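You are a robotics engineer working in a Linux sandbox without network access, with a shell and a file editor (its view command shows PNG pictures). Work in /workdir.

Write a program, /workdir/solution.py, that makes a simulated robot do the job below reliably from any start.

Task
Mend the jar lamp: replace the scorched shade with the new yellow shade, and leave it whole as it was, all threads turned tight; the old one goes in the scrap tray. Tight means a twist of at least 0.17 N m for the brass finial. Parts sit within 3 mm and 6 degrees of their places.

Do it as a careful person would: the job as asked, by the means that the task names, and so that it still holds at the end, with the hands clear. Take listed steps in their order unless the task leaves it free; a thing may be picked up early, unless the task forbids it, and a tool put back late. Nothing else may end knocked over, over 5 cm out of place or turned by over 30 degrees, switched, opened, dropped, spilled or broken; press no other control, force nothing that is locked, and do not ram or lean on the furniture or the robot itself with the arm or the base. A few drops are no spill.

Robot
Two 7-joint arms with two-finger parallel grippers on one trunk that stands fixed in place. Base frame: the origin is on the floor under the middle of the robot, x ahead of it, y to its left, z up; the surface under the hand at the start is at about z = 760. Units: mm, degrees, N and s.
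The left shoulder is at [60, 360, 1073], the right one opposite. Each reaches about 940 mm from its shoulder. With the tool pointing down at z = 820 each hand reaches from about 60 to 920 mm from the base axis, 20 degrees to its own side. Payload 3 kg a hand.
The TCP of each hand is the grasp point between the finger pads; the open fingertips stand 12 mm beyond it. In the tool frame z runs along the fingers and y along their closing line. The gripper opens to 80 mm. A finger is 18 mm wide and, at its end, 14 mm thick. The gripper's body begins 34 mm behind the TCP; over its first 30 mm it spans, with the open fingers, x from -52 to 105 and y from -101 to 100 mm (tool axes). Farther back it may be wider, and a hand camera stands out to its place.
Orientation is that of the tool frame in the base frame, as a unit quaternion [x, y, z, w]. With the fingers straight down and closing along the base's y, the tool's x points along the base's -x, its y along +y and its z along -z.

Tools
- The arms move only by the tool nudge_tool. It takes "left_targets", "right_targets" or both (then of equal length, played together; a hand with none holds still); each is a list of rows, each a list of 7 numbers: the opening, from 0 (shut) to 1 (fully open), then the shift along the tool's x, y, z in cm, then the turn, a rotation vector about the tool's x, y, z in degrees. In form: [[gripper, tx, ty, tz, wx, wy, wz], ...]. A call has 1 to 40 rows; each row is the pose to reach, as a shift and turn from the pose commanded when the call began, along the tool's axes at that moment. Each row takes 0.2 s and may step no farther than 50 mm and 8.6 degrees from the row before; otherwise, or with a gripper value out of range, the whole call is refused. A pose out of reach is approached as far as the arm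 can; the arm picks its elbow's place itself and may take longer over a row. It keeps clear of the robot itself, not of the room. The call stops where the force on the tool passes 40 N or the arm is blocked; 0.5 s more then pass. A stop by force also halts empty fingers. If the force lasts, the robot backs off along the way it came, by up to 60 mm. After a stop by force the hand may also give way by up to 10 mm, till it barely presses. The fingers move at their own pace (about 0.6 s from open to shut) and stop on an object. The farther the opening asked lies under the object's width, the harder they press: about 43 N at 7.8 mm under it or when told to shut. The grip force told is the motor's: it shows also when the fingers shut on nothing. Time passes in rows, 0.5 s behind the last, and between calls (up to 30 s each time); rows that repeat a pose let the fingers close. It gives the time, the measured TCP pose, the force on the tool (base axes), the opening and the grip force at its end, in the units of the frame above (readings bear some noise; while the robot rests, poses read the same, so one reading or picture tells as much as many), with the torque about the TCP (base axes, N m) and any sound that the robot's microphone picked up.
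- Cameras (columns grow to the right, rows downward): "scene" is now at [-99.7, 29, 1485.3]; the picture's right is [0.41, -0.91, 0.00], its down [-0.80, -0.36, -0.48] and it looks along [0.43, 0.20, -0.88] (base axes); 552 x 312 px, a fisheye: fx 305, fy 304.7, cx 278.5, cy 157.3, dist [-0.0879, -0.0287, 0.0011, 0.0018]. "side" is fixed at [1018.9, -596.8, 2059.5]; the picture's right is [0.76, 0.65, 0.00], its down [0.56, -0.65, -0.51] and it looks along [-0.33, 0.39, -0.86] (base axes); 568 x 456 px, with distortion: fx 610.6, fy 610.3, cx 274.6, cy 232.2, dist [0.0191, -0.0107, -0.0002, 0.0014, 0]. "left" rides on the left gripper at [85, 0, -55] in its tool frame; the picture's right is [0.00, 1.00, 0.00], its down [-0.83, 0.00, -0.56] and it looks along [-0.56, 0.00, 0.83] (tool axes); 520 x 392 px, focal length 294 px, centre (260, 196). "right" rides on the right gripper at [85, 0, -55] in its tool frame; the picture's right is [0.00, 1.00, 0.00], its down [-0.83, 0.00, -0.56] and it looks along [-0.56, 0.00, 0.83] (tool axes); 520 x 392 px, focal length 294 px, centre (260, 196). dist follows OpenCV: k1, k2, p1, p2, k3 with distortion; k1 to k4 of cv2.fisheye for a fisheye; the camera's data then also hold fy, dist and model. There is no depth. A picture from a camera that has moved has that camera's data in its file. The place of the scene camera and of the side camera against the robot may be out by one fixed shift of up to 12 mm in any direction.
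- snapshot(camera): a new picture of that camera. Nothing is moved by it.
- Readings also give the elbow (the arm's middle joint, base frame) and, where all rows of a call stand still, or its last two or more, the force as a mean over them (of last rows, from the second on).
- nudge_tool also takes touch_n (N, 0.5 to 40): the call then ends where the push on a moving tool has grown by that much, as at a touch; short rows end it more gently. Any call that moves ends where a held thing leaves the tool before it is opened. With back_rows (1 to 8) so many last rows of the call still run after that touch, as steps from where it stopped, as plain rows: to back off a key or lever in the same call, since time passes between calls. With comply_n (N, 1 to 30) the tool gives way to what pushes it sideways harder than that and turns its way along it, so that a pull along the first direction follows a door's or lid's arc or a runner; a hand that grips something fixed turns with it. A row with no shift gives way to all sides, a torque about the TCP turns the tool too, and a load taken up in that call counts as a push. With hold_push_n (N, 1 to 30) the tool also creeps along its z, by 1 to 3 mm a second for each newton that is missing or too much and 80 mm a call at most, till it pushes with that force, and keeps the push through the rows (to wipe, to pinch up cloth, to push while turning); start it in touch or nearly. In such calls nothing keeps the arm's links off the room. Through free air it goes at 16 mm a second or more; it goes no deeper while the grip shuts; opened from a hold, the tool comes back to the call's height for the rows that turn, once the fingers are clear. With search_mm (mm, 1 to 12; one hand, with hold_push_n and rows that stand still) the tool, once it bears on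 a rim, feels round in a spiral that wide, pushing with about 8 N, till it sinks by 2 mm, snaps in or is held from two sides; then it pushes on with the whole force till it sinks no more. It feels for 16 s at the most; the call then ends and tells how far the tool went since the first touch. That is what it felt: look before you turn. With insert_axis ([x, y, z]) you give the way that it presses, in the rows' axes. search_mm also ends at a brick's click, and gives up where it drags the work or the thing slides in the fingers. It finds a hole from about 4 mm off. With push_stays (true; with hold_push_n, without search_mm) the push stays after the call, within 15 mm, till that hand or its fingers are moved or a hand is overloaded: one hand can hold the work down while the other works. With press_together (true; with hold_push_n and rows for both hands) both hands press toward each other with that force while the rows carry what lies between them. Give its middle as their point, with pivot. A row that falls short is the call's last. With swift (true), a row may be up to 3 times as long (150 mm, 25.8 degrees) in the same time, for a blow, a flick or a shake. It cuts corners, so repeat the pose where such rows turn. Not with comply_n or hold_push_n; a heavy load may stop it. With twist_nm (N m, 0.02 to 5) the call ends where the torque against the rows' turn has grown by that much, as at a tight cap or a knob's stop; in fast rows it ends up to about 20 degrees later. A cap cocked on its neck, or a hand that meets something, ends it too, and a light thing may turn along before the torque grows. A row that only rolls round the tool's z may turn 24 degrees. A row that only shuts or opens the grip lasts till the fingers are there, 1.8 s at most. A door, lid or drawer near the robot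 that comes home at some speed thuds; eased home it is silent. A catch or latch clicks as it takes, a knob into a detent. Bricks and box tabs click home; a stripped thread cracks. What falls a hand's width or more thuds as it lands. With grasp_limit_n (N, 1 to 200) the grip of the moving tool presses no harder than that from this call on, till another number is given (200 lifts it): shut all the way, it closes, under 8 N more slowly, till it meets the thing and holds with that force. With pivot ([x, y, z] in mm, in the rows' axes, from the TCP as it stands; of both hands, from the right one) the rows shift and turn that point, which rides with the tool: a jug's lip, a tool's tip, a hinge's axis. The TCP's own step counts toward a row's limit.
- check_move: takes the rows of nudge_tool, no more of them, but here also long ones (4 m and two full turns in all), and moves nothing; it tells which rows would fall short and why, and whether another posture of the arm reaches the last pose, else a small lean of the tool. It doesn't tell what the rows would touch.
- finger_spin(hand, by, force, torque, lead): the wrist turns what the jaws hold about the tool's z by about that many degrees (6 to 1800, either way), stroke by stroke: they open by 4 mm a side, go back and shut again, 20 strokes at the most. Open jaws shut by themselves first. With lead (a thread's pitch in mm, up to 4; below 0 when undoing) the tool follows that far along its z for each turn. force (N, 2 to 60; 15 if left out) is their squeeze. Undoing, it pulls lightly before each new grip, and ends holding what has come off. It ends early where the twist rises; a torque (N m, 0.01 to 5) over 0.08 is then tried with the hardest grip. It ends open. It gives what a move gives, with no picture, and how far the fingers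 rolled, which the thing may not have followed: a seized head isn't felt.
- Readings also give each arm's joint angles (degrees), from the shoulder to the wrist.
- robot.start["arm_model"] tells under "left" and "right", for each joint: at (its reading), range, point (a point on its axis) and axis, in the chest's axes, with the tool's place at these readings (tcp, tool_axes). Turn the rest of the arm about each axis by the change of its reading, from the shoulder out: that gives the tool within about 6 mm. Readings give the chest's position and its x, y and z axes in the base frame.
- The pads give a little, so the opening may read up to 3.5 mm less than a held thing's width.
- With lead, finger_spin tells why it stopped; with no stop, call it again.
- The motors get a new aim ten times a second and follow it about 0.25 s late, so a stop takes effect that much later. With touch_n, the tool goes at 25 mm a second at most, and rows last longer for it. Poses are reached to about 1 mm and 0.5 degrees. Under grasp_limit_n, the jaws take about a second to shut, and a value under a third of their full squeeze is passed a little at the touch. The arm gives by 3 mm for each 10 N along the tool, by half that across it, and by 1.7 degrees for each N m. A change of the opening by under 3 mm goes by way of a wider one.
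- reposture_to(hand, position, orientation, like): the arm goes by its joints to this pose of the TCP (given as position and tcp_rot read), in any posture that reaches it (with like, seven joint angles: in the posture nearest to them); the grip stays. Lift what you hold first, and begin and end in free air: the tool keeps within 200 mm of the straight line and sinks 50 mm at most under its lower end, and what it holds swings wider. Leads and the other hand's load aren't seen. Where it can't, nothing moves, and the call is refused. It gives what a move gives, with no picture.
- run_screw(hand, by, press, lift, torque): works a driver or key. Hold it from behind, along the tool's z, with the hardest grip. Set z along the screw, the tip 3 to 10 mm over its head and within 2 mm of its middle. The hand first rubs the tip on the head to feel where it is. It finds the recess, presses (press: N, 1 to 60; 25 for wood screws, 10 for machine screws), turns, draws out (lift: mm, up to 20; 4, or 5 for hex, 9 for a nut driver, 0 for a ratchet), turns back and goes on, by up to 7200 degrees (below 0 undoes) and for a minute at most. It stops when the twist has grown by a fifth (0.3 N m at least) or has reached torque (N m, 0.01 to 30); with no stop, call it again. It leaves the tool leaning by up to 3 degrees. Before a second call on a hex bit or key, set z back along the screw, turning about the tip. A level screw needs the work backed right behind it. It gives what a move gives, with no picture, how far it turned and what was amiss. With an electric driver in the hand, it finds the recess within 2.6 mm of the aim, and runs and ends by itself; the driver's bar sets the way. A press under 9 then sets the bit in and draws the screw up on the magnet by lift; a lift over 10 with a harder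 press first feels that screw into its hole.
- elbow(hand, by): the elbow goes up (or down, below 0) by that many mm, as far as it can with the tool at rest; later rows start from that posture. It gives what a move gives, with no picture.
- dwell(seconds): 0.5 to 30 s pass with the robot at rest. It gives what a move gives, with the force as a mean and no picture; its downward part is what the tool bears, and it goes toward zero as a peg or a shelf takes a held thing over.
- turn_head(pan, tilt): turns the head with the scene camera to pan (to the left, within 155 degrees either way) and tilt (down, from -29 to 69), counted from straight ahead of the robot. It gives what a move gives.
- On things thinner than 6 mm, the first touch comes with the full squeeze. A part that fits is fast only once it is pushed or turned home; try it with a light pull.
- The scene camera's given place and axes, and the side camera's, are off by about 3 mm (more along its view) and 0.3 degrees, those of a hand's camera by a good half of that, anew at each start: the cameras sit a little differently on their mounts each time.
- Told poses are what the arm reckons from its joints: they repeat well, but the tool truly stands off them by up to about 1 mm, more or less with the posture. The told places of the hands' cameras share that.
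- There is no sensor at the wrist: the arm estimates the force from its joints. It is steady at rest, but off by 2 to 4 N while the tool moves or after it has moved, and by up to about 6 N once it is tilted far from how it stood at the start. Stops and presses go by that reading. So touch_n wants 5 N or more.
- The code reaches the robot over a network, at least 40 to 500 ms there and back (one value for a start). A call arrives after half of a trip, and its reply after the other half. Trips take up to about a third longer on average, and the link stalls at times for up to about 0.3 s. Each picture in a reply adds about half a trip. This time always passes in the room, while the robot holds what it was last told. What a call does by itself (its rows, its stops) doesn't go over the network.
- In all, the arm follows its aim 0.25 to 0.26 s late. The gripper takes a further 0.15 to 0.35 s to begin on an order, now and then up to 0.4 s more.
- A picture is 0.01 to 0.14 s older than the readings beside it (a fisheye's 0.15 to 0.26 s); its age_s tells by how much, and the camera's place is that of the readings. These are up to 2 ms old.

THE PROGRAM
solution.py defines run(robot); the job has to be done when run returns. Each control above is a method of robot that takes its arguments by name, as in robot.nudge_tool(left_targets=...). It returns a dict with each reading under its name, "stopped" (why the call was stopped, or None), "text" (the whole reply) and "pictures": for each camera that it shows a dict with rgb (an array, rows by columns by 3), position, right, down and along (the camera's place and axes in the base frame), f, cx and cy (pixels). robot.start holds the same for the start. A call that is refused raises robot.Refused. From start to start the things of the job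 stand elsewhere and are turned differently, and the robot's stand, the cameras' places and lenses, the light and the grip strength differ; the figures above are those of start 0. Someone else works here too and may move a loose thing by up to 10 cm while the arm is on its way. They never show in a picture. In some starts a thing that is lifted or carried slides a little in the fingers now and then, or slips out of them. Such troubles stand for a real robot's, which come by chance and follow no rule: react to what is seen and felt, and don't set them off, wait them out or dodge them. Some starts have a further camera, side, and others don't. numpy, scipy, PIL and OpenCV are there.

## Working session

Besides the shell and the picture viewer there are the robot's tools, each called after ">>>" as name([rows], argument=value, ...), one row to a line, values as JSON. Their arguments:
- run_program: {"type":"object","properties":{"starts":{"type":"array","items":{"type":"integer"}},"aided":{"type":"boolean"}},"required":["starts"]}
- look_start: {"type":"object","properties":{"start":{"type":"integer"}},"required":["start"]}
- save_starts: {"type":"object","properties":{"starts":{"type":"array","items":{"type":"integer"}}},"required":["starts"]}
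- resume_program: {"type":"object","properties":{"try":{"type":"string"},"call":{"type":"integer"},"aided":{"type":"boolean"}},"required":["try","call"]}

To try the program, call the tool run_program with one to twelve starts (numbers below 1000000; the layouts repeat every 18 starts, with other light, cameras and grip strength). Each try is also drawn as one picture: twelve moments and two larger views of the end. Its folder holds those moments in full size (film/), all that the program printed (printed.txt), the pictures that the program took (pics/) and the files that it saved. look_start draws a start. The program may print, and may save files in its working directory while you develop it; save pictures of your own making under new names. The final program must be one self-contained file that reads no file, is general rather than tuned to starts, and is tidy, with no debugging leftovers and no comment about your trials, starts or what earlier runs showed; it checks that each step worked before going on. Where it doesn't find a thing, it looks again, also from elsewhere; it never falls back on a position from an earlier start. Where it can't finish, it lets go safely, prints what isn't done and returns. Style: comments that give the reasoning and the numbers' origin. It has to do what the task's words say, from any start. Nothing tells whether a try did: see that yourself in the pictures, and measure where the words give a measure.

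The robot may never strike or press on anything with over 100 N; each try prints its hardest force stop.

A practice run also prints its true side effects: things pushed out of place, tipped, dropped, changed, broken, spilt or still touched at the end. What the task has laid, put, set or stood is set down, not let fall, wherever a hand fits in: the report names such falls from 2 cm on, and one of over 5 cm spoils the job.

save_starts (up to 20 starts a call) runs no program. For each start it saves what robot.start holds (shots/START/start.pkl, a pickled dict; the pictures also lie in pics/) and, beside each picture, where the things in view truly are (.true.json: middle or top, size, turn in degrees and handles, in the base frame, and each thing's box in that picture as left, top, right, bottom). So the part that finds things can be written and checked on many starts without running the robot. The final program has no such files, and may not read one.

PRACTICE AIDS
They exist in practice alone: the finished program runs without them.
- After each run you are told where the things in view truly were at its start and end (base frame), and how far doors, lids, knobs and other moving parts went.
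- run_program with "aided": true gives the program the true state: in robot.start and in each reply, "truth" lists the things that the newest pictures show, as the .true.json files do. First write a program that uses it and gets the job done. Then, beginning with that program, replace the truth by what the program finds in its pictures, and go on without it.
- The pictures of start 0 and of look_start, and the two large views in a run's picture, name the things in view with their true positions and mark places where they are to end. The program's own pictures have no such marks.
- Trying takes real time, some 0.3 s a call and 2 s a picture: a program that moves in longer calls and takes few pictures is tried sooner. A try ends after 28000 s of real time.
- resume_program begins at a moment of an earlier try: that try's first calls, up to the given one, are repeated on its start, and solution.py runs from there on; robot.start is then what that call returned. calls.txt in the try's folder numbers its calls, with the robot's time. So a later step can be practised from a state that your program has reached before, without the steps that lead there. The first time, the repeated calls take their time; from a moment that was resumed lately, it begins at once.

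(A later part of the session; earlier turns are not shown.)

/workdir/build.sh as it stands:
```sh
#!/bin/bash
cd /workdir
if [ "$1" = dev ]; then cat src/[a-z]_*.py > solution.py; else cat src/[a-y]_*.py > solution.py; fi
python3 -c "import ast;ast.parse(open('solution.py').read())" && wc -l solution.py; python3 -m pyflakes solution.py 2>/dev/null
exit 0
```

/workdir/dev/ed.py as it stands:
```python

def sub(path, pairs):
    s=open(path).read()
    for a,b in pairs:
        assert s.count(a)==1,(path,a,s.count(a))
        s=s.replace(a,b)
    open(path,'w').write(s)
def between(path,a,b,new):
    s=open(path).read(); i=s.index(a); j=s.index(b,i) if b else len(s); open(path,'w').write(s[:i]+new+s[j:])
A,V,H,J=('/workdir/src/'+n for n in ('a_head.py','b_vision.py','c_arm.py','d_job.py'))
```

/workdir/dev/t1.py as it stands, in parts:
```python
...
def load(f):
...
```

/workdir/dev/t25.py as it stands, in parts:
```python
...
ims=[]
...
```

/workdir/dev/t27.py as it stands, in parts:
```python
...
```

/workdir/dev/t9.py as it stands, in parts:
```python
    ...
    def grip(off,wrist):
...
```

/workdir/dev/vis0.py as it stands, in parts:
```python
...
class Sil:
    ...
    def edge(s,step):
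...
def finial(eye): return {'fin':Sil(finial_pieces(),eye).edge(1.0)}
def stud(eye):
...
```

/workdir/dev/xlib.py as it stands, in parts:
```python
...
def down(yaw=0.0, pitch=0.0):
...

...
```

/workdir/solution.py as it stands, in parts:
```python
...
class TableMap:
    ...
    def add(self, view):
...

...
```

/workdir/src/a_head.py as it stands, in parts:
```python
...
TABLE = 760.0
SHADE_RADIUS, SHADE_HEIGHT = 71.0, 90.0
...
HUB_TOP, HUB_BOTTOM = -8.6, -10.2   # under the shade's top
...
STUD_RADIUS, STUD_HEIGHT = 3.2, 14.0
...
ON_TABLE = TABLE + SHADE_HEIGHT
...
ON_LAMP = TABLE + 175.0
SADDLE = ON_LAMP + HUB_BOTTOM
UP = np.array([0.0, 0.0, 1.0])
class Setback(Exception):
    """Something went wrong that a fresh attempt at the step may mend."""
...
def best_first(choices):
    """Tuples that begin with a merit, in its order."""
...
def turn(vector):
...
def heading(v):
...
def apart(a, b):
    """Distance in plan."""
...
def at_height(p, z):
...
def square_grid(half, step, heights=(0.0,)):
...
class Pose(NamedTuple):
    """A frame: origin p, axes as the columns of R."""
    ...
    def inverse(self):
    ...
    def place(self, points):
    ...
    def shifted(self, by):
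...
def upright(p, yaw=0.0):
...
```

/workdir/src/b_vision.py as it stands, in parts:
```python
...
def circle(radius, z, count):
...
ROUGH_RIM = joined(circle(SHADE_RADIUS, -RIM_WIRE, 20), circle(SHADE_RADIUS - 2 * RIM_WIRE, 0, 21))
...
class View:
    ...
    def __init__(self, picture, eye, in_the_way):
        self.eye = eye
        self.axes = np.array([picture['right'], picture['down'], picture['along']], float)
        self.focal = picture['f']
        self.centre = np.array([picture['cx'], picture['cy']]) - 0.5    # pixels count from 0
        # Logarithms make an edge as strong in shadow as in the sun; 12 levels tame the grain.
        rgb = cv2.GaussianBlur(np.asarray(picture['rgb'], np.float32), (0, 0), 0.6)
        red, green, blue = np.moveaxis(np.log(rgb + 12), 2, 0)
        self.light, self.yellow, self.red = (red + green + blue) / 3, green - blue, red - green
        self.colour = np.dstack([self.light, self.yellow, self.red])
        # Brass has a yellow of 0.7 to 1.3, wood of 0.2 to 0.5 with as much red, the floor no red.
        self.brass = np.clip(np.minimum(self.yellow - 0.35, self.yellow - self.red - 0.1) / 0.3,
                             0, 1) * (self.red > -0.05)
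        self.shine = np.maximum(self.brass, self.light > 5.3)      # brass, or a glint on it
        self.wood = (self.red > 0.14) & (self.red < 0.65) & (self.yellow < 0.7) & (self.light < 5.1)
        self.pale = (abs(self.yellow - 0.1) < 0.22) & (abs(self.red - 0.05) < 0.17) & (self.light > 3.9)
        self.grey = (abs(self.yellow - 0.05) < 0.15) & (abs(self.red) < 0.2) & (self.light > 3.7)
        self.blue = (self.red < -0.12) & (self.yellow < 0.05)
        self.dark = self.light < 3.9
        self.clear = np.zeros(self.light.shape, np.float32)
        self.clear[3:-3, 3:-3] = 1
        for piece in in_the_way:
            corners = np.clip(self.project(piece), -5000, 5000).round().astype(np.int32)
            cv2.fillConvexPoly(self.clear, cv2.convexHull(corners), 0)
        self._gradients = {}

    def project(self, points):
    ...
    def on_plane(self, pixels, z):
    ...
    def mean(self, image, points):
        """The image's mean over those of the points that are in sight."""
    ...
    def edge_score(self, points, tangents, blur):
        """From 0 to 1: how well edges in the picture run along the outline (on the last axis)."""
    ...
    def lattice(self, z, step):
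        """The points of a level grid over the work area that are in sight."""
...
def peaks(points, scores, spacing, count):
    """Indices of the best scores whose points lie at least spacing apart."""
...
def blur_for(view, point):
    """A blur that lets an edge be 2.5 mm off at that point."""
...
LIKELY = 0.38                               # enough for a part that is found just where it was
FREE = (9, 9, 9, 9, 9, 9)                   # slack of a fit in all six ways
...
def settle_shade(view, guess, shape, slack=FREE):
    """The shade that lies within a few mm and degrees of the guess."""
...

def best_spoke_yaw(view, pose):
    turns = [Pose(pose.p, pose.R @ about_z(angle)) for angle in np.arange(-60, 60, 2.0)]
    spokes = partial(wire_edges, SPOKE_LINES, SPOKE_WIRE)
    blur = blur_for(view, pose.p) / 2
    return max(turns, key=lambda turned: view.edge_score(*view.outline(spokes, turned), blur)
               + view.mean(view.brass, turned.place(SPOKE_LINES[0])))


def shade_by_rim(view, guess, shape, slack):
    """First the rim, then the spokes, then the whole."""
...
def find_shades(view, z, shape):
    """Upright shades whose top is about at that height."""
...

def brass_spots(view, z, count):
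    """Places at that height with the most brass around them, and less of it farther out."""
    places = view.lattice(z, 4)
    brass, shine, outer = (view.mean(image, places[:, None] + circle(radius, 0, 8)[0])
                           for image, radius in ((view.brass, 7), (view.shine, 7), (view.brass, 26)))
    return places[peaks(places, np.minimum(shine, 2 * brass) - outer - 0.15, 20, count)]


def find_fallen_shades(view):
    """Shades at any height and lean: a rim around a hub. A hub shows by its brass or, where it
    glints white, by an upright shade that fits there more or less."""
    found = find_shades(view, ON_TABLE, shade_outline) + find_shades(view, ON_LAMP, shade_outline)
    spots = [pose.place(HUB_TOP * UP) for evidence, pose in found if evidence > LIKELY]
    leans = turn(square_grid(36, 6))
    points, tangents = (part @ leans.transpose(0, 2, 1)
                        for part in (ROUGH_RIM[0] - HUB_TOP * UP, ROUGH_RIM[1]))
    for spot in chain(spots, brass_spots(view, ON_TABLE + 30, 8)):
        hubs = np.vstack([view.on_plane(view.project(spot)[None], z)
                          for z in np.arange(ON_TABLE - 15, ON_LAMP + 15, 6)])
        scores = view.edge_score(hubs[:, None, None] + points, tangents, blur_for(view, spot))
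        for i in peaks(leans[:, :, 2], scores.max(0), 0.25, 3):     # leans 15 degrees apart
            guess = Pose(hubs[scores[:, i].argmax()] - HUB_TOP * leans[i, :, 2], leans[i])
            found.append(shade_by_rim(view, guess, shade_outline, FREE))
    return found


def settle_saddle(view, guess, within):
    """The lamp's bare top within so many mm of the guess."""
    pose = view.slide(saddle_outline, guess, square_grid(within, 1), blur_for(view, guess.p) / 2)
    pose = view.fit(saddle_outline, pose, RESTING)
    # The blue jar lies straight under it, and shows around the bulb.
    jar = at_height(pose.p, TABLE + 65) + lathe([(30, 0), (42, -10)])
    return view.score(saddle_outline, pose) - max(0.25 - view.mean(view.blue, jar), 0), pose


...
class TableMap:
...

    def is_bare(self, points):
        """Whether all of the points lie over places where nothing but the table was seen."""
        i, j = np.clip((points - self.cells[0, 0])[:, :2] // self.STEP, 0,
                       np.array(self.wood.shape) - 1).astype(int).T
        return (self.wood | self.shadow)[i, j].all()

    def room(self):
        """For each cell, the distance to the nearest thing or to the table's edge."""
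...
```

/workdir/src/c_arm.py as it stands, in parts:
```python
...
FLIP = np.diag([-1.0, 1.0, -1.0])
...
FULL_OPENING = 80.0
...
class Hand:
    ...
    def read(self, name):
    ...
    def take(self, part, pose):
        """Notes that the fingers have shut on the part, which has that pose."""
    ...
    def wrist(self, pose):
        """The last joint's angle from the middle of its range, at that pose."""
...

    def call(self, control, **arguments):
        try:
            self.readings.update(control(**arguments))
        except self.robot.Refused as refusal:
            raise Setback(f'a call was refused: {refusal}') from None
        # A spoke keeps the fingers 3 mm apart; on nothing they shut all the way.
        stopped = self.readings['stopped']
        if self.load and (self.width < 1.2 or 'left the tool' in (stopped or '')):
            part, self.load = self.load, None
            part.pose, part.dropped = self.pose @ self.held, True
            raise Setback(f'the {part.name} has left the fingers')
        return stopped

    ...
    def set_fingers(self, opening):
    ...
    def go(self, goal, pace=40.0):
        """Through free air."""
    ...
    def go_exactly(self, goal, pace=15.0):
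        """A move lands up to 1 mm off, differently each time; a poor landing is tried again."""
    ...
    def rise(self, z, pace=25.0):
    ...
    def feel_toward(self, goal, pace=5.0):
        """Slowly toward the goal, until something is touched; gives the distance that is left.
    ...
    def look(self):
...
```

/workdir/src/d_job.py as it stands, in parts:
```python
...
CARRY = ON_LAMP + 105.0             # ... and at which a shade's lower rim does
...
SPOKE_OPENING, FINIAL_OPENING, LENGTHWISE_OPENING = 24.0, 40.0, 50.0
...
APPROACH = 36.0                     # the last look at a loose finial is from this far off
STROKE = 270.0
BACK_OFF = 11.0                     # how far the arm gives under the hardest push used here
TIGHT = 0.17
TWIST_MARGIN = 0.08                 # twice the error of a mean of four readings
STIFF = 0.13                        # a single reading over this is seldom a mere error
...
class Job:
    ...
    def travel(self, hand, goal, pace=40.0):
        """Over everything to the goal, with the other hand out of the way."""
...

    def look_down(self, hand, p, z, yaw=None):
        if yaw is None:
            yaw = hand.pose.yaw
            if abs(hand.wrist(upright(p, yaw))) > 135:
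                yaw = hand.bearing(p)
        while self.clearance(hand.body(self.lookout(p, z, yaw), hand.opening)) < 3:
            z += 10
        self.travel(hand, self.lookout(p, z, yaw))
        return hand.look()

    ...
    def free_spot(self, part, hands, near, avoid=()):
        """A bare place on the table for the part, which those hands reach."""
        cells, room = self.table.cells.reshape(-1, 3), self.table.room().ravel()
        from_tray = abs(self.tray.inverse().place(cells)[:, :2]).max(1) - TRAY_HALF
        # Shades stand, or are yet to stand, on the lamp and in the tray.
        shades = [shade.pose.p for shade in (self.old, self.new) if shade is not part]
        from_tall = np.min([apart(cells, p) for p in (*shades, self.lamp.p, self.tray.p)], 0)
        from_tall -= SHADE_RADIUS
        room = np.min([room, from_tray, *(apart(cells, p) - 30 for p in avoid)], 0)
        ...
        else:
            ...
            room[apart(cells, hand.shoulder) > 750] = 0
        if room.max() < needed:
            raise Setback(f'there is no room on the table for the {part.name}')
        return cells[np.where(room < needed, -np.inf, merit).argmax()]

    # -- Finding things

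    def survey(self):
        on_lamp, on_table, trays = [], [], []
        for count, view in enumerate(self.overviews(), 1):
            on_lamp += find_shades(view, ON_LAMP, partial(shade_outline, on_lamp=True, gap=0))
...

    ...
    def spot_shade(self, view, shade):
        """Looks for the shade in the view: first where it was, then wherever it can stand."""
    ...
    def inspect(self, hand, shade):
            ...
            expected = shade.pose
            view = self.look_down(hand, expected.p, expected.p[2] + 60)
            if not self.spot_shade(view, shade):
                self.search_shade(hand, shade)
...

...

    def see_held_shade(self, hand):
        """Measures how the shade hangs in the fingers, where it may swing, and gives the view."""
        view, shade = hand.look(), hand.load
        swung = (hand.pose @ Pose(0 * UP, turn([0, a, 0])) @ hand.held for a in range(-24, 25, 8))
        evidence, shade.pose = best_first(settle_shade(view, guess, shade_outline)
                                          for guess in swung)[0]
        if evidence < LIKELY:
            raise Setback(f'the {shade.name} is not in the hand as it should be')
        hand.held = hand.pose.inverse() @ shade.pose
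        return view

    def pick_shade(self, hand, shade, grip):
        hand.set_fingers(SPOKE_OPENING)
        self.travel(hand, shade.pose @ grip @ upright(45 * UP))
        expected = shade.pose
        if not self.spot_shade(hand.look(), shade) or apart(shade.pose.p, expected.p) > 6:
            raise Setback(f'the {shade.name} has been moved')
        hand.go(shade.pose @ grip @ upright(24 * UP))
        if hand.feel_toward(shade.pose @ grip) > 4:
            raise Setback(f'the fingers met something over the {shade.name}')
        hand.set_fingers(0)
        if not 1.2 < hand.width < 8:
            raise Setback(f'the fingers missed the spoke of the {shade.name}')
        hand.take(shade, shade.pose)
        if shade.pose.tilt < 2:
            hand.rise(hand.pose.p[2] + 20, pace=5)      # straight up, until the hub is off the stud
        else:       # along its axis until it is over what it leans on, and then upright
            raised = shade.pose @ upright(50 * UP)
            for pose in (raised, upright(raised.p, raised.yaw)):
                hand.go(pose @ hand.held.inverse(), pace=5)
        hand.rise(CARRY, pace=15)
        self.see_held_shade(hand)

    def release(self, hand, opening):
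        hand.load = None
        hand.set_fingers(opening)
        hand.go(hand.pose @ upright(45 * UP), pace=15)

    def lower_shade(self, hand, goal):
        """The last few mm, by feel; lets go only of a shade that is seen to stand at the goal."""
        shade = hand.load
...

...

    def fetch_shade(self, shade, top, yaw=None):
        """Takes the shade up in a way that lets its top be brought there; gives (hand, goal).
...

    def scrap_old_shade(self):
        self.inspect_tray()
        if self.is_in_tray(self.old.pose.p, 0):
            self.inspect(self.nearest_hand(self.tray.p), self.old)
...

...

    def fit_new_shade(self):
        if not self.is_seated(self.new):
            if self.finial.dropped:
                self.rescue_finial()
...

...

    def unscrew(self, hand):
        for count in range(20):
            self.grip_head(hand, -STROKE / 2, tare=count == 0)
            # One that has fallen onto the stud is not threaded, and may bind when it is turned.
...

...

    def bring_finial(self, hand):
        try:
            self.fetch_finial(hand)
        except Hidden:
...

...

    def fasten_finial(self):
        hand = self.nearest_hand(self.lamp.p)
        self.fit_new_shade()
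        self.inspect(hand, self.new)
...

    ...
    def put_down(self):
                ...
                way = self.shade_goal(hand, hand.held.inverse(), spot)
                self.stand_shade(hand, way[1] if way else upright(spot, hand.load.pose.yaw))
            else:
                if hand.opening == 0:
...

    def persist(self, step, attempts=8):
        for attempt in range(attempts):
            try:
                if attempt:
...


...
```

```bash
cd /workdir && cp -r src dev/src_027 && cat > dev/e30.py <<'EOF'
exec(open('dev/ed.py').read())
between(J,'    def see_held_shade(self, hand):','    def release(self, hand, opening):','''    def see_held_shade(self, hand):
        """Measures how the shade hangs in the fingers, in which it may swing along the spoke or
        around it. Gives the view; None if the shade can't be made out in it."""
        view, shade = hand.look(), hand.load
        shade.pose = hand.pose @ hand.held
        for axis in ([0, 1, 0], [1, 0, 0]):
            swings = (Pose(0 * UP, turn(angle * np.array(axis))) for angle in range(-24, 25, 8))
            found = [settle_shade(view, hand.pose @ swing @ hand.held, shade_outline)
                     for swing in swings]
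            evidence, pose = best_first(found)[0]
            if evidence > LIKELY:
                shade.pose, hand.held = pose, hand.pose.inverse() @ pose
                return view
        return None

    def pick_shade(self, hand, shade, grip):
        hand.set_fingers(SPOKE_OPENING)
        self.travel(hand, shade.pose @ grip @ upright(45 * UP))
        expected, standing = shade.pose, shade.pose.tilt < 2
        if standing and not (self.spot_shade(hand.look(), shade)
                             and apart(shade.pose.p, expected.p) < 6):
            raise Setback(f'the {shade.name} has been moved')
        hand.go(shade.pose @ grip @ upright(24 * UP))
        if hand.feel_toward(shade.pose @ grip) > 4:
            raise Setback(f'the fingers met something over the {shade.name}')
        hand.set_fingers(0)
        if not 1.2 < hand.width < 8:
            raise Setback(f'the fingers missed the spoke of the {shade.name}')
        hand.take(shade, shade.pose)
        if standing:
            self.table.vacate(shade.pose.p, SHADE_RADIUS * (shade.pose.p[2] < ON_TABLE + 3))
            hand.rise(hand.pose.p[2] + 20, pace=5)      # straight up, until the hub is off the stud
        else:       # along its axis until it is over what it leans on, and then upright
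            raised = shade.pose @ upright(50 * UP)
            for pose in (raised, upright(raised.p, raised.yaw)):
                hand.go(pose @ hand.held.inverse(), pace=5)
        hand.rise(CARRY, pace=15)
        self.see_held_shade(hand)

''')
between(J,'    def lower_shade(self, hand, goal):','    def fetch_shade(','''    def lower_shade(self, hand, goal, anyhow=False):
        """The last few mm, by feel; lets go only of a shade that then stands at the goal."""
        shade = hand.load
        hand.feel_toward(goal.shifted(-1 * UP) @ hand.held.inverse(), pace=3)
        self.see_held_shade(hand)
        if not anyhow and (abs(shade.pose.p[2] - goal.p[2]) > 3 or shade.pose.tilt > 5):
            raise Setback(f'the {shade.name} did not come down onto its place')
        self.release(hand, SPOKE_OPENING)

    def stand_shade(self, hand, goal, anyhow=False):
        self.travel(hand, goal.shifted(55 * UP) @ hand.held.inverse(), pace=25)
        self.see_held_shade(hand)
        self.lower_shade(hand, goal, anyhow)

    def seat_shade(self, hand, goal):
        """Hub over stud. From 60 mm up, the camera sees the saddle past the hub's edge."""
        self.travel(hand, Pose(at_height(goal.p, CARRY + 5), goal.R) @ hand.held.inverse(), pace=25)
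        if not self.see_held_shade(hand):
            raise Setback('it is not plain how the shade hangs in the fingers')
        if hand.feel_toward(goal.shifted(62 * UP) @ hand.held.inverse()) > 8:
            raise Setback('the shade met something on its way over the harp')
        view = self.see_held_shade(hand)
        found = view and settle_saddle(view, upright(at_height(goal.p, SADDLE)), 8)
        if not found or found[0] < LIKELY:
            raise Setback('the stud is not in sight through the shade')
        self.lamp = upright(at_height(found[1].p, ON_LAMP), self.lamp.yaw)
        goal = Pose(self.lamp.p, goal.R)
        hand.go_exactly(goal.shifted((STUD_HEIGHT + 5) * UP) @ hand.held.inverse())
        self.lower_shade(hand, goal)

''')
sub(J,[("""                self.stand_shade(hand, way[1] if way else upright(spot, hand.load.pose.yaw))
""","""                goal = way[1] if way else upright(spot, hand.load.pose.yaw)
                self.stand_shade(hand, goal, anyhow=True)   # on bare table it may as well be askew
"""),
("""        if room.max() < needed:
            raise Setback(f'there is no room on the table for the {part.name}')
        return cells[np.where(room < needed, -np.inf, merit).argmax()]
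""","""        return cells[np.where(room < min(needed, room.max()), -np.inf, merit).argmax()]
"""),
("""            view = self.look_down(hand, expected.p, expected.p[2] + 60)
""","""            view = self.look_down(hand, expected.p, max(expected.p[2], ON_TABLE) + 60)
"""),
])
sub(V,[("""    def is_bare(self, points):
""","""    def vacate(self, p, radius):
        self.wood |= apart(self.cells, p) < radius

    def is_bare(self, points):
"""),
("""    found = find_shades(view, ON_TABLE, shade_outline) + find_shades(view, ON_LAMP, shade_outline)
    spots = [pose.place(HUB_TOP * UP) for evidence, pose in found if evidence > LIKELY]
    leans = turn(square_grid(36, 6))
""","""    found = find_shades(view, ON_TABLE, shade_outline) + find_shades(view, ON_LAMP, shade_outline)
    spots = [pose.place(HUB_TOP * UP) for evidence, pose in found if evidence > LIKELY]
    leans = turn(square_grid(36, 6))
"""),
])
EOF
python3 dev/e30.py && python3 dev/t27.py && cat dev/ld.py
```

```text
11 26 ['0.17 d455 t0', '0.13 d163 t30', '0.12 d348 t0', '0.11 d337 t0']
11 27 ['0.72 d348 t0', '0.72 d348 t0', '0.72 d348 t0', '0.72 d348 t1']
11 28 ['0.73 d348 t0', '0.73 d348 t0', '0.73 d348 t0', '0.73 d348 t0']
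11 29 ['0.81 d351 t1', '0.81 d351 t1', '0.81 d351 t1', '0.81 d351 t1']
5 46 ['0.33 d23 t64', '0.33 d401 t0', '0.25 d475 t33', '0.24 d380 t32']
5 47 ['0.45 d74 t40', '0.41 d45 t30', '0.40 d26 t0', '0.39 d40 t44']
5 48 ['0.52 d56 t34', '0.42 d32 t17', '0.37 d420 t40', '0.34 d2 t0']
5 49 ['0.33 d0 t0', '0.28 d176 t0', '0.27 d8 t0', '0.23 d172 t0']
import sys,glob,pickle,importlib,time
sys.path.insert(0,'/workdir/dev')
_ns={}
import os
for f in sorted(glob.glob('/workdir/src/[a-y]_*.py')): exec(compile(open(f).read(),f,'exec'),globals())
CAMT=np.array([[0,1,0],[-0.8274,0,-0.5615],[-0.5615,0,0.8274]])
def fingers_(w):
    out=[]
    for s in (1,-1):
        for secs in ((((-10,10),(0,15),9),((-10,10),(0,15),-10)),(((-10,10),(4,15),-8),((-12,12),(14,30),-36))):
            out.append(np.array([[x,s*(w/2+y),z] for xs,ys,z in secs for x in xs for y in ys],float))
    return out
def old_view(f,off=(0,0,0)):
    d=pickle.load(open(f,'rb')); pic=d['pic']; h='left' if '_left_' in f else 'right'; rep=d['rep']
    tool=Pose(np.array(rep[h+'_position'],float),Rotation.from_quat(rep[h+'_tcp_rot']).as_matrix())
    v=View(pic,tool.place(np.array([85,0,-55.])+off),[tool.place(p) for p in fingers_(rep[h+'_gripper_width'])])
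    v.rgb=pic['rgb']; v.tool=tool
    return v,d['truth']
def draw(view,items,sc=2,box=None):
    im=view.rgb[:,:,::-1].astype(np.float32)*(0.6+0.4*view.clear[...,None])
    im=cv2.resize(im.astype(np.uint8),None,fx=sc,fy=sc,interpolation=cv2.INTER_CUBIC)
    for shape,pose in items:
        for u in view.project(view.outline(shape,pose)[0]): cv2.circle(im,tuple(int(v) for v in np.round((u+0.5)*sc-0.5)),1,(255,0,255),-1)
    if box: im=im[box[1]*sc:box[3]*sc,box[0]*sc:box[2]*sc]
    return im
def new_view(f):
    d=pickle.load(open(f,'rb')); hp=Pose(*d['hand'])
    v=View(d['pic'],d['eye'],[hp.place(p) for p in finger_pieces(d['width'])]); v.rgb=np.asarray(d['pic']['rgb']); v.hand=hp; v.width=d['width']
    return v,d['truth']
```

View /workdir/v/m.png

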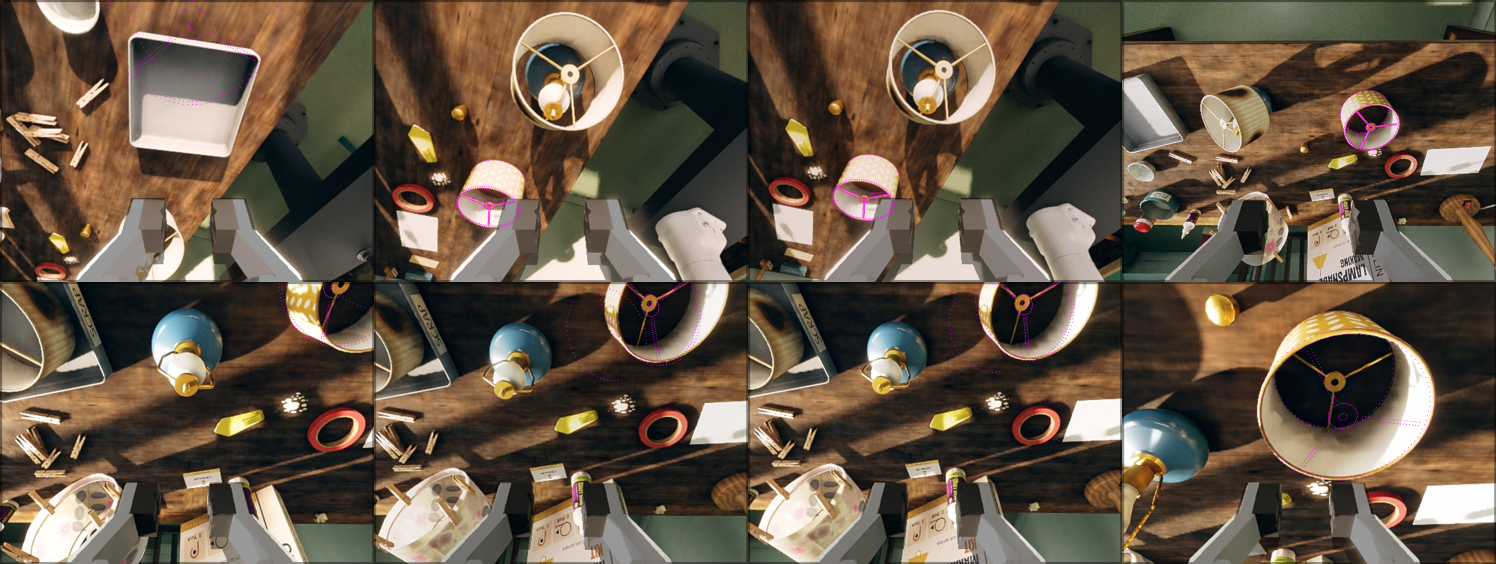

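```bash
cd /workdir && cat > dev/e31.py <<'EOF'
exec(open('dev/ed.py').read())
between(V,'def brass_spots(view, z, count):','def settle_saddle(','''def brass_spots(view, z, count, white=False):
    """Places at that height with the most brass around them, and less of it farther out.
    white: a glint counts as brass, even with no yellow beside it."""
    places, colour = view.lattice(z, 4), view.shine if white else view.brass
    brass, shine, outer = (view.mean(image, places[:, None] + circle(radius, 0, 8)[0])
                           for image, radius in ((colour, 7), (view.shine, 7), (colour, 26)))
    return places[peaks(places, np.minimum(shine, 2 * brass) - outer - 0.15, 20, count)]


def find_fallen_shades(view):
    """Shades at any height and lean, with no part under the table: a rim around a hub."""
    found = find_shades(view, ON_TABLE, shade_outline) + find_shades(view, ON_LAMP, shade_outline)
    spots = [pose.place(HUB_TOP * UP) for evidence, pose in found if evidence > LIKELY]
    leans = turn(square_grid(36, 6))
    points, tangents = (part @ leans.transpose(0, 2, 1)
                        for part in (ROUGH_RIM[0] - HUB_TOP * UP, ROUGH_RIM[1]))
    for spot in chain(spots, *(brass_spots(view, ON_TABLE + 30, 8, white) for white in (0, 1))):
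        hubs = np.vstack([view.on_plane(view.project(spot)[None], z)
                          for z in np.arange(ON_TABLE - 15, ON_LAMP + 15, 6)])
        scores = view.edge_score(hubs[:, None, None] + points, tangents, blur_for(view, spot))
        for i in peaks(leans[:, :, 2], scores.max(0), 0.25, 3):     # leans 15 degrees apart
            guess = Pose(hubs[scores[:, i].argmax()] - HUB_TOP * leans[i, :, 2], leans[i])
            found.append(shade_by_rim(view, guess, shade_outline, FREE))
    foot = circle(SHADE_RADIUS, -SHADE_HEIGHT, 12)[0]
    return [pair for pair in found if pair[1].place(foot)[:, 2].min() > TABLE - 12]


''')
EOF
python3 dev/e31.py && python3 dev/t27.py && python3 dev/t25.py
```

```text
11 26 ['0.20 d114 t51', '0.18 d126 t17', '0.18 d205 t33', '0.17 d455 t0']
11 27 ['0.76 d1 t34', '0.72 d348 t0', '0.72 d348 t0', '0.72 d348 t0']
11 28 ['0.77 d1 t34', '0.73 d348 t0', '0.73 d348 t0', '0.73 d348 t0']
11 29 ['0.81 d351 t1', '0.81 d351 t1', '0.81 d351 t1', '0.81 d351 t1']
5 46 ['0.34 d442 t47', '0.34 d447 t21', '0.31 d464 t16', '0.26 d420 t37']
5 47 ['0.45 d74 t40', '0.45 d74 t40', '0.40 d26 t0', '0.34 d124 t39']
5 48 ['0.52 d56 t34', '0.52 d56 t34', '0.37 d420 t40', '0.35 d43 t44']
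5 49 ['0.33 d0 t0', '0.28 d176 t0', '0.27 d8 t0', '0.23 d172 t0']
1 022 true tilt 25 | 0.79 d2 t26 | 0.79 d2 t26 | 0.69 d13 t22 || other [np.float64(0.4), np.float64(0.39)] level [] tray 0.61 5.0s
1 023 true tilt 25 | 0.71 d3 t26 | 0.71 d3 t26 | 0.25 d108 t36 || other [np.float64(0.34), np.float64(0.32)] level [] tray 0.60 5.2s
1 024 true tilt 25 | 0.66 d4 t26 | 0.66 d4 t26 | 0.66 d4 t25 || other [np.float64(0.63), np.float64(0.63)] level [] tray 0.62 6.2s
3 025 true tilt 7 | 0.73 d2 t8 | 0.73 d2 t8 | 0.73 d2 t8 || other [np.float64(0.4), np.float64(0.28)] level [np.float64(0.52)] tray 0.71 5.2s
3 026 true tilt 7 | 0.77 d3 t7 | 0.77 d3 t7 | 0.57 d3 t3 || other [np.float64(0.81), np.float64(0.81)] level [np.float64(0.57)] tray 0.65 5.3s
3 027 true tilt 7 | 0.65 d1 t8 | 0.65 d1 t8 | 0.55 d6 t0 || other [np.float64(0.46), np.float64(0.45)] level [np.float64(0.55)] tray 0.56 5.8s
6 026 true tilt 11 | 0.77 d1 t11 | 0.77 d1 t11 | 0.49 d8 t0 || other [np.float64(0.43), np.float64(0.43)] level [np.float64(0.49)] tray 0.74 5.0s
6 027 true tilt 11 | 0.78 d1 t10 | 0.78 d1 t10 | 0.78 d1 t10 || other [np.float64(0.81), np.float64(0.81)] level [np.float64(0.67)] tray 0.45 6.3s
6 028 true tilt 11 | 0.74 d3 t10 | 0.74 d3 t10 | 0.73 d4 t10 || other [np.float64(0.72), np.float64(0.72)] level [np.float64(0.39)] tray 0.51 5.6s
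7 022 true tilt 16 | 0.77 d1 t16 | 0.77 d1 t16 | 0.77 d1 t16 || other [np.float64(0.35), np.float64(0.33)] level [np.float64(0.53)] tray 0.56 5.3s
7 023 true tilt 16 | 0.81 d2 t16 | 0.81 d2 t16 | 0.78 d3 t21 || other [np.float64(0.47), np.float64(0.47)] level [np.float64(0.31)] tray 0.65 5.4s
7 024 true tilt 16 | 0.84 d1 t16 | 0.84 d1 t16 | 0.84 d1 t16 || other [np.float64(0.64), np.float64(0.64)] level [np.float64(0.45)] tray 0.63 7.5s
16 040 true tilt 22 | 0.89 d0 t23 | 0.89 d0 t23 | 0.89 d0 t23 || other [np.float64(0.73), np.float64(0.73)] level [np.float64(0.57)] tray 0.51 5.6s
16 041 true tilt 22 | 0.86 d1 t22 | 0.86 d1 t22 | 0.86 d1 t22 || other [np.float64(0.66), np.float64(0.66)] level [] tray 0.46 5.4s
16 042 true tilt 22 | 0.81 d2 t23 | 0.81 d2 t23 | 0.81 d2 t23 || other [np.float64(0.61), np.float64(0.61)] level [np.float64(0.39)] tray 0.63 5.8s
```

```bash
cd /workdir && ./build.sh && awk 'length>100{print FILENAME":"FNR": "length": "$0}' src/[a-y]_*.py; python3 - <<'EOF'
import re,ast
s=open('/workdir/solution.py').read()
t=ast.parse(s)
names=set()
for n in ast.walk(t):
    if isinstance(n,(ast.FunctionDef,ast.ClassDef)): names.add(n.name)
for n in t.body:
    if isinstance(n,ast.Assign):
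        for x in ast.walk(n.targets[0]):
            if isinstance(x,ast.Name): names.add(x.id)
for n in sorted(names):
    c=len(re.findall(r'\b'+n+r'\b',s))
    if c<2: print('unused',n)
for n in ast.walk(t):
    if isinstance(n,ast.FunctionDef):
        used={x.id for x in ast.walk(n) if isinstance(x,ast.Name)}
        for a in n.args.args:
            if a.arg not in used and a.arg!='self': print('unused arg',n.name,a.arg)
        if not ast.get_docstring(n): print('nodoc',n.name,n.end_lineno-n.lineno+1,end='; ')
EOF
```

```text
1693 solution.py
src/b_vision.py:164: 104:         self.pale = (abs(self.yellow - 0.1) < 0.22) & (abs(self.red - 0.05) < 0.17) & (self.light > 3.9)
src/c_arm.py:122: 101:         return {f'{self.side}_targets': [[self.opening / FULL_OPENING, *(FLIP @ shift / 10).tolist(),
src/d_job.py:238: 101:         hubs = view.project(np.array([self.lamp.p, self.old.pose.p, self.new.pose.p]) + HUB_TOP * UP)
src/d_job.py:553: 102:                 worth = -abs(hand.wrist(upright(spot, heading(-attitude[:, 2])))) / 2 - abs(pitch) / 4
src/d_job.py:632: 101:         if pose.tilt > 45:      # the pads swing it round, to lie along them or from one to the other
src/d_job.py:683: 102:             if apart(self.finial.pose.p, self.lamp.p) < 2 * SHADE_RADIUS:    # the shade is in the way
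unused __matmul__
nodoc unit 2; nodoc wrap 2; nodoc turn 2; nodoc turn_vector 2; nodoc about_z 2; nodoc heading 2; nodoc at_height 2; nodoc box 2; nodoc square_grid 3; nodoc upright 2; nodoc circle 4; nodoc lathe 2; nodoc joined 2; nodoc only 2; nodoc spoke_lines 5; nodoc sure 2; nodoc shade_evidence 11; nodoc best_spoke_yaw 6; nodoc find_saddle 2; nodoc run 20; nodoc __matmul__ 2; nodoc inverse 2; nodoc place 2; nodoc shifted 2; nodoc yaw 2; nodoc tilt 2; nodoc __init__ 7; nodoc flat 3; nodoc covers 9; nodoc edges 11; nodoc __init__ 25; nodoc project 3; nodoc on_plane 3; nodoc pixels_per_mm 2; nodoc sees 2; nodoc normals 4; nodoc outline 3; nodoc score 2; nodoc __init__ 5; nodoc add 4; nodoc vacate 2; nodoc __init__ 8; nodoc read 2; nodoc pose 3; nodoc width 2; nodoc bearing 2; nodoc wrist_centre 3; nodoc reaches 2; nodoc call 12; nodoc nudge 2; nodoc steps_to 3; nodoc move 7; nodoc stay 2; nodoc rest 2; nodoc set_fingers 4; nodoc rise 3; nodoc look 6; nodoc __init__ 10; nodoc park 5; nodoc nearest_hand 2; nodoc look_down 9; nodoc survey 13; nodoc is_seated 3; nodoc shape_at 4; nodoc search_shade 4; nodoc is_in_tray 2; nodoc inspect_tray 9; nodoc inspect_bare_lamp 9; nodoc pick_shade 23; nodoc release 4; nodoc stand_shade 4; nodoc scrap_old_shade 9; nodoc is_scrapped 4; nodoc fit_new_shade 11; nodoc head_grip 3; nodoc unscrew 13; nodoc take_finial_off 6; nodoc bring_finial 10; nodoc fasten_finial 22; nodoc check 4; nodoc persist 10; nodoc section 2; nodoc searches 5; nodoc merit 5; nodoc over_hub 3; 
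```

```bash
cd /workdir && cat > dev/e32.py <<'EOF'
exec(open('dev/ed.py').read())
sub(V,[("""        self.pale = (abs(self.yellow - 0.1) < 0.22) & (abs(self.red - 0.05) < 0.17) & (self.light > 3.9)
        self.grey = (abs(self.yellow - 0.05) < 0.15) & (abs(self.red) < 0.2) & (self.light > 3.7)
        self.blue = (self.red < -0.12) & (self.yellow < 0.05)
        self.dark = self.light < 3.9
""","""        self.dark = self.light < 3.9
        self.pale = (abs(self.yellow - 0.1) < 0.22) & (abs(self.red - 0.05) < 0.17) & ~self.dark
        self.grey = (abs(self.yellow - 0.05) < 0.15) & (abs(self.red) < 0.2) & (self.light > 3.7)
        self.blue = (self.red < -0.12) & (self.yellow < 0.05)
"""),
("""def best_spoke_yaw(view, pose):
""","""def best_spoke_yaw(view, pose):
    \"\"\"The shade's pose, turned about its axis so that the spokes lie on brass lines.\"\"\"
"""),
])
sub(H,[("""        return {f'{self.side}_targets': [[self.opening / FULL_OPENING, *(FLIP @ shift / 10).tolist(),
                                          *(FLIP @ angle).tolist()] for shift, angle in steps]}
""","""        rows = [np.r_[self.opening / FULL_OPENING, FLIP @ shift / 10, FLIP @ angle].tolist()
                for shift, angle in steps]
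        return {f'{self.side}_targets': rows}
"""),
("""    def call(self, control, **arguments):
""","""    def call(self, control, **arguments):
        \"\"\"Every call that takes time goes through here, so a lost load is noticed at once.\"\"\"
"""),
])
sub(J,[("""        hubs = view.project(np.array([self.lamp.p, self.old.pose.p, self.new.pose.p]) + HUB_TOP * UP)
""","""        tops = np.array([self.lamp.p, self.old.pose.p, self.new.pose.p])
        hubs = view.project(tops + HUB_TOP * UP)
"""),
("""                worth = -abs(hand.wrist(upright(spot, heading(-attitude[:, 2])))) / 2 - abs(pitch) / 4
""","""                next_grip = upright(spot, heading(-attitude[:, 2]))
                worth = -abs(hand.wrist(next_grip)) / 2 - abs(pitch) / 4
"""),
("""        if pose.tilt > 45:      # the pads swing it round, to lie along them or from one to the other
""","""        if pose.tilt > 45:      # the pads swing it round, to lie along them or between them
"""),
("""            if apart(self.finial.pose.p, self.lamp.p) < 2 * SHADE_RADIUS:    # the shade is in the way
""","""            if apart(self.finial.pose.p, self.lamp.p) < 2 * SHADE_RADIUS:
"""),
("""    def bring_finial(self, hand):
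""","""    def bring_finial(self, hand):
        \"\"\"From the table onto the stud. If it lies under the shade, that is taken off again.\"\"\"
"""),
("""BACK_OFF = 11.0                     # how far the arm gives under the hardest push used here
""","""BACK_OFF = 11.0                     # twice what the arm gives under the hardest push used here
"""),
("""STROKE = 270.0
""","""STROKE = 270.0                      # of the last joint's 328 degrees
"""),
("""TIGHT = 0.17
""","""TIGHT = 0.17                        # as the task asks
"""),
("""    def survey(self):
""","""    def survey(self):
        \"\"\"Finds the shade on the lamp, the yellowest shade on the table, and the tray.\"\"\"
"""),
("""    def look_down(self, hand, p, z, yaw=None):
""","""    def look_down(self, hand, p, z, yaw=None):
        \"\"\"A view of the place p from height z, or from higher up if something is in the way.\"\"\"
"""),
("""    def pick_shade(self, hand, shade, grip):
""","""    def pick_shade(self, hand, shade, grip):
        \"\"\"By a spoke, as the wall would dent. One that stands free may have been moved while the
        arm was on its way, so it gets a last look.\"\"\"
"""),
("""    def scrap_old_shade(self):
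""","""    def scrap_old_shade(self):
        \"\"\"Stands it in the middle of the tray.\"\"\"
"""),
("""    def fit_new_shade(self):
""","""    def fit_new_shade(self):
        \"\"\"Seats it on the saddle, with its spokes as the old ones stood if the arm can do so.\"\"\"
"""),
("""    def unscrew(self, hand):
""","""    def unscrew(self, hand):
        \"\"\"Stroke by stroke, with a pull once the thread may have ended; ends holding it.\"\"\"
"""),
("""    def fasten_finial(self):
""","""    def fasten_finial(self):
        \"\"\"Sets it on and screws it down. A twist that isn't plainly enough gets a fresh grip.\"\"\"
"""),
("""    def persist(self, step, attempts=8):
""","""    def persist(self, step, attempts=8):
        \"\"\"Begins the step again after each setback, with whatever was held put down first.\"\"\"
"""),
])
EOF
python3 dev/e32.py && ./build.sh dev && awk 'length>100{print FILENAME":"FNR": "length": "$0}' src/[a-y]_*.py
```

```text
1795 solution.py
```

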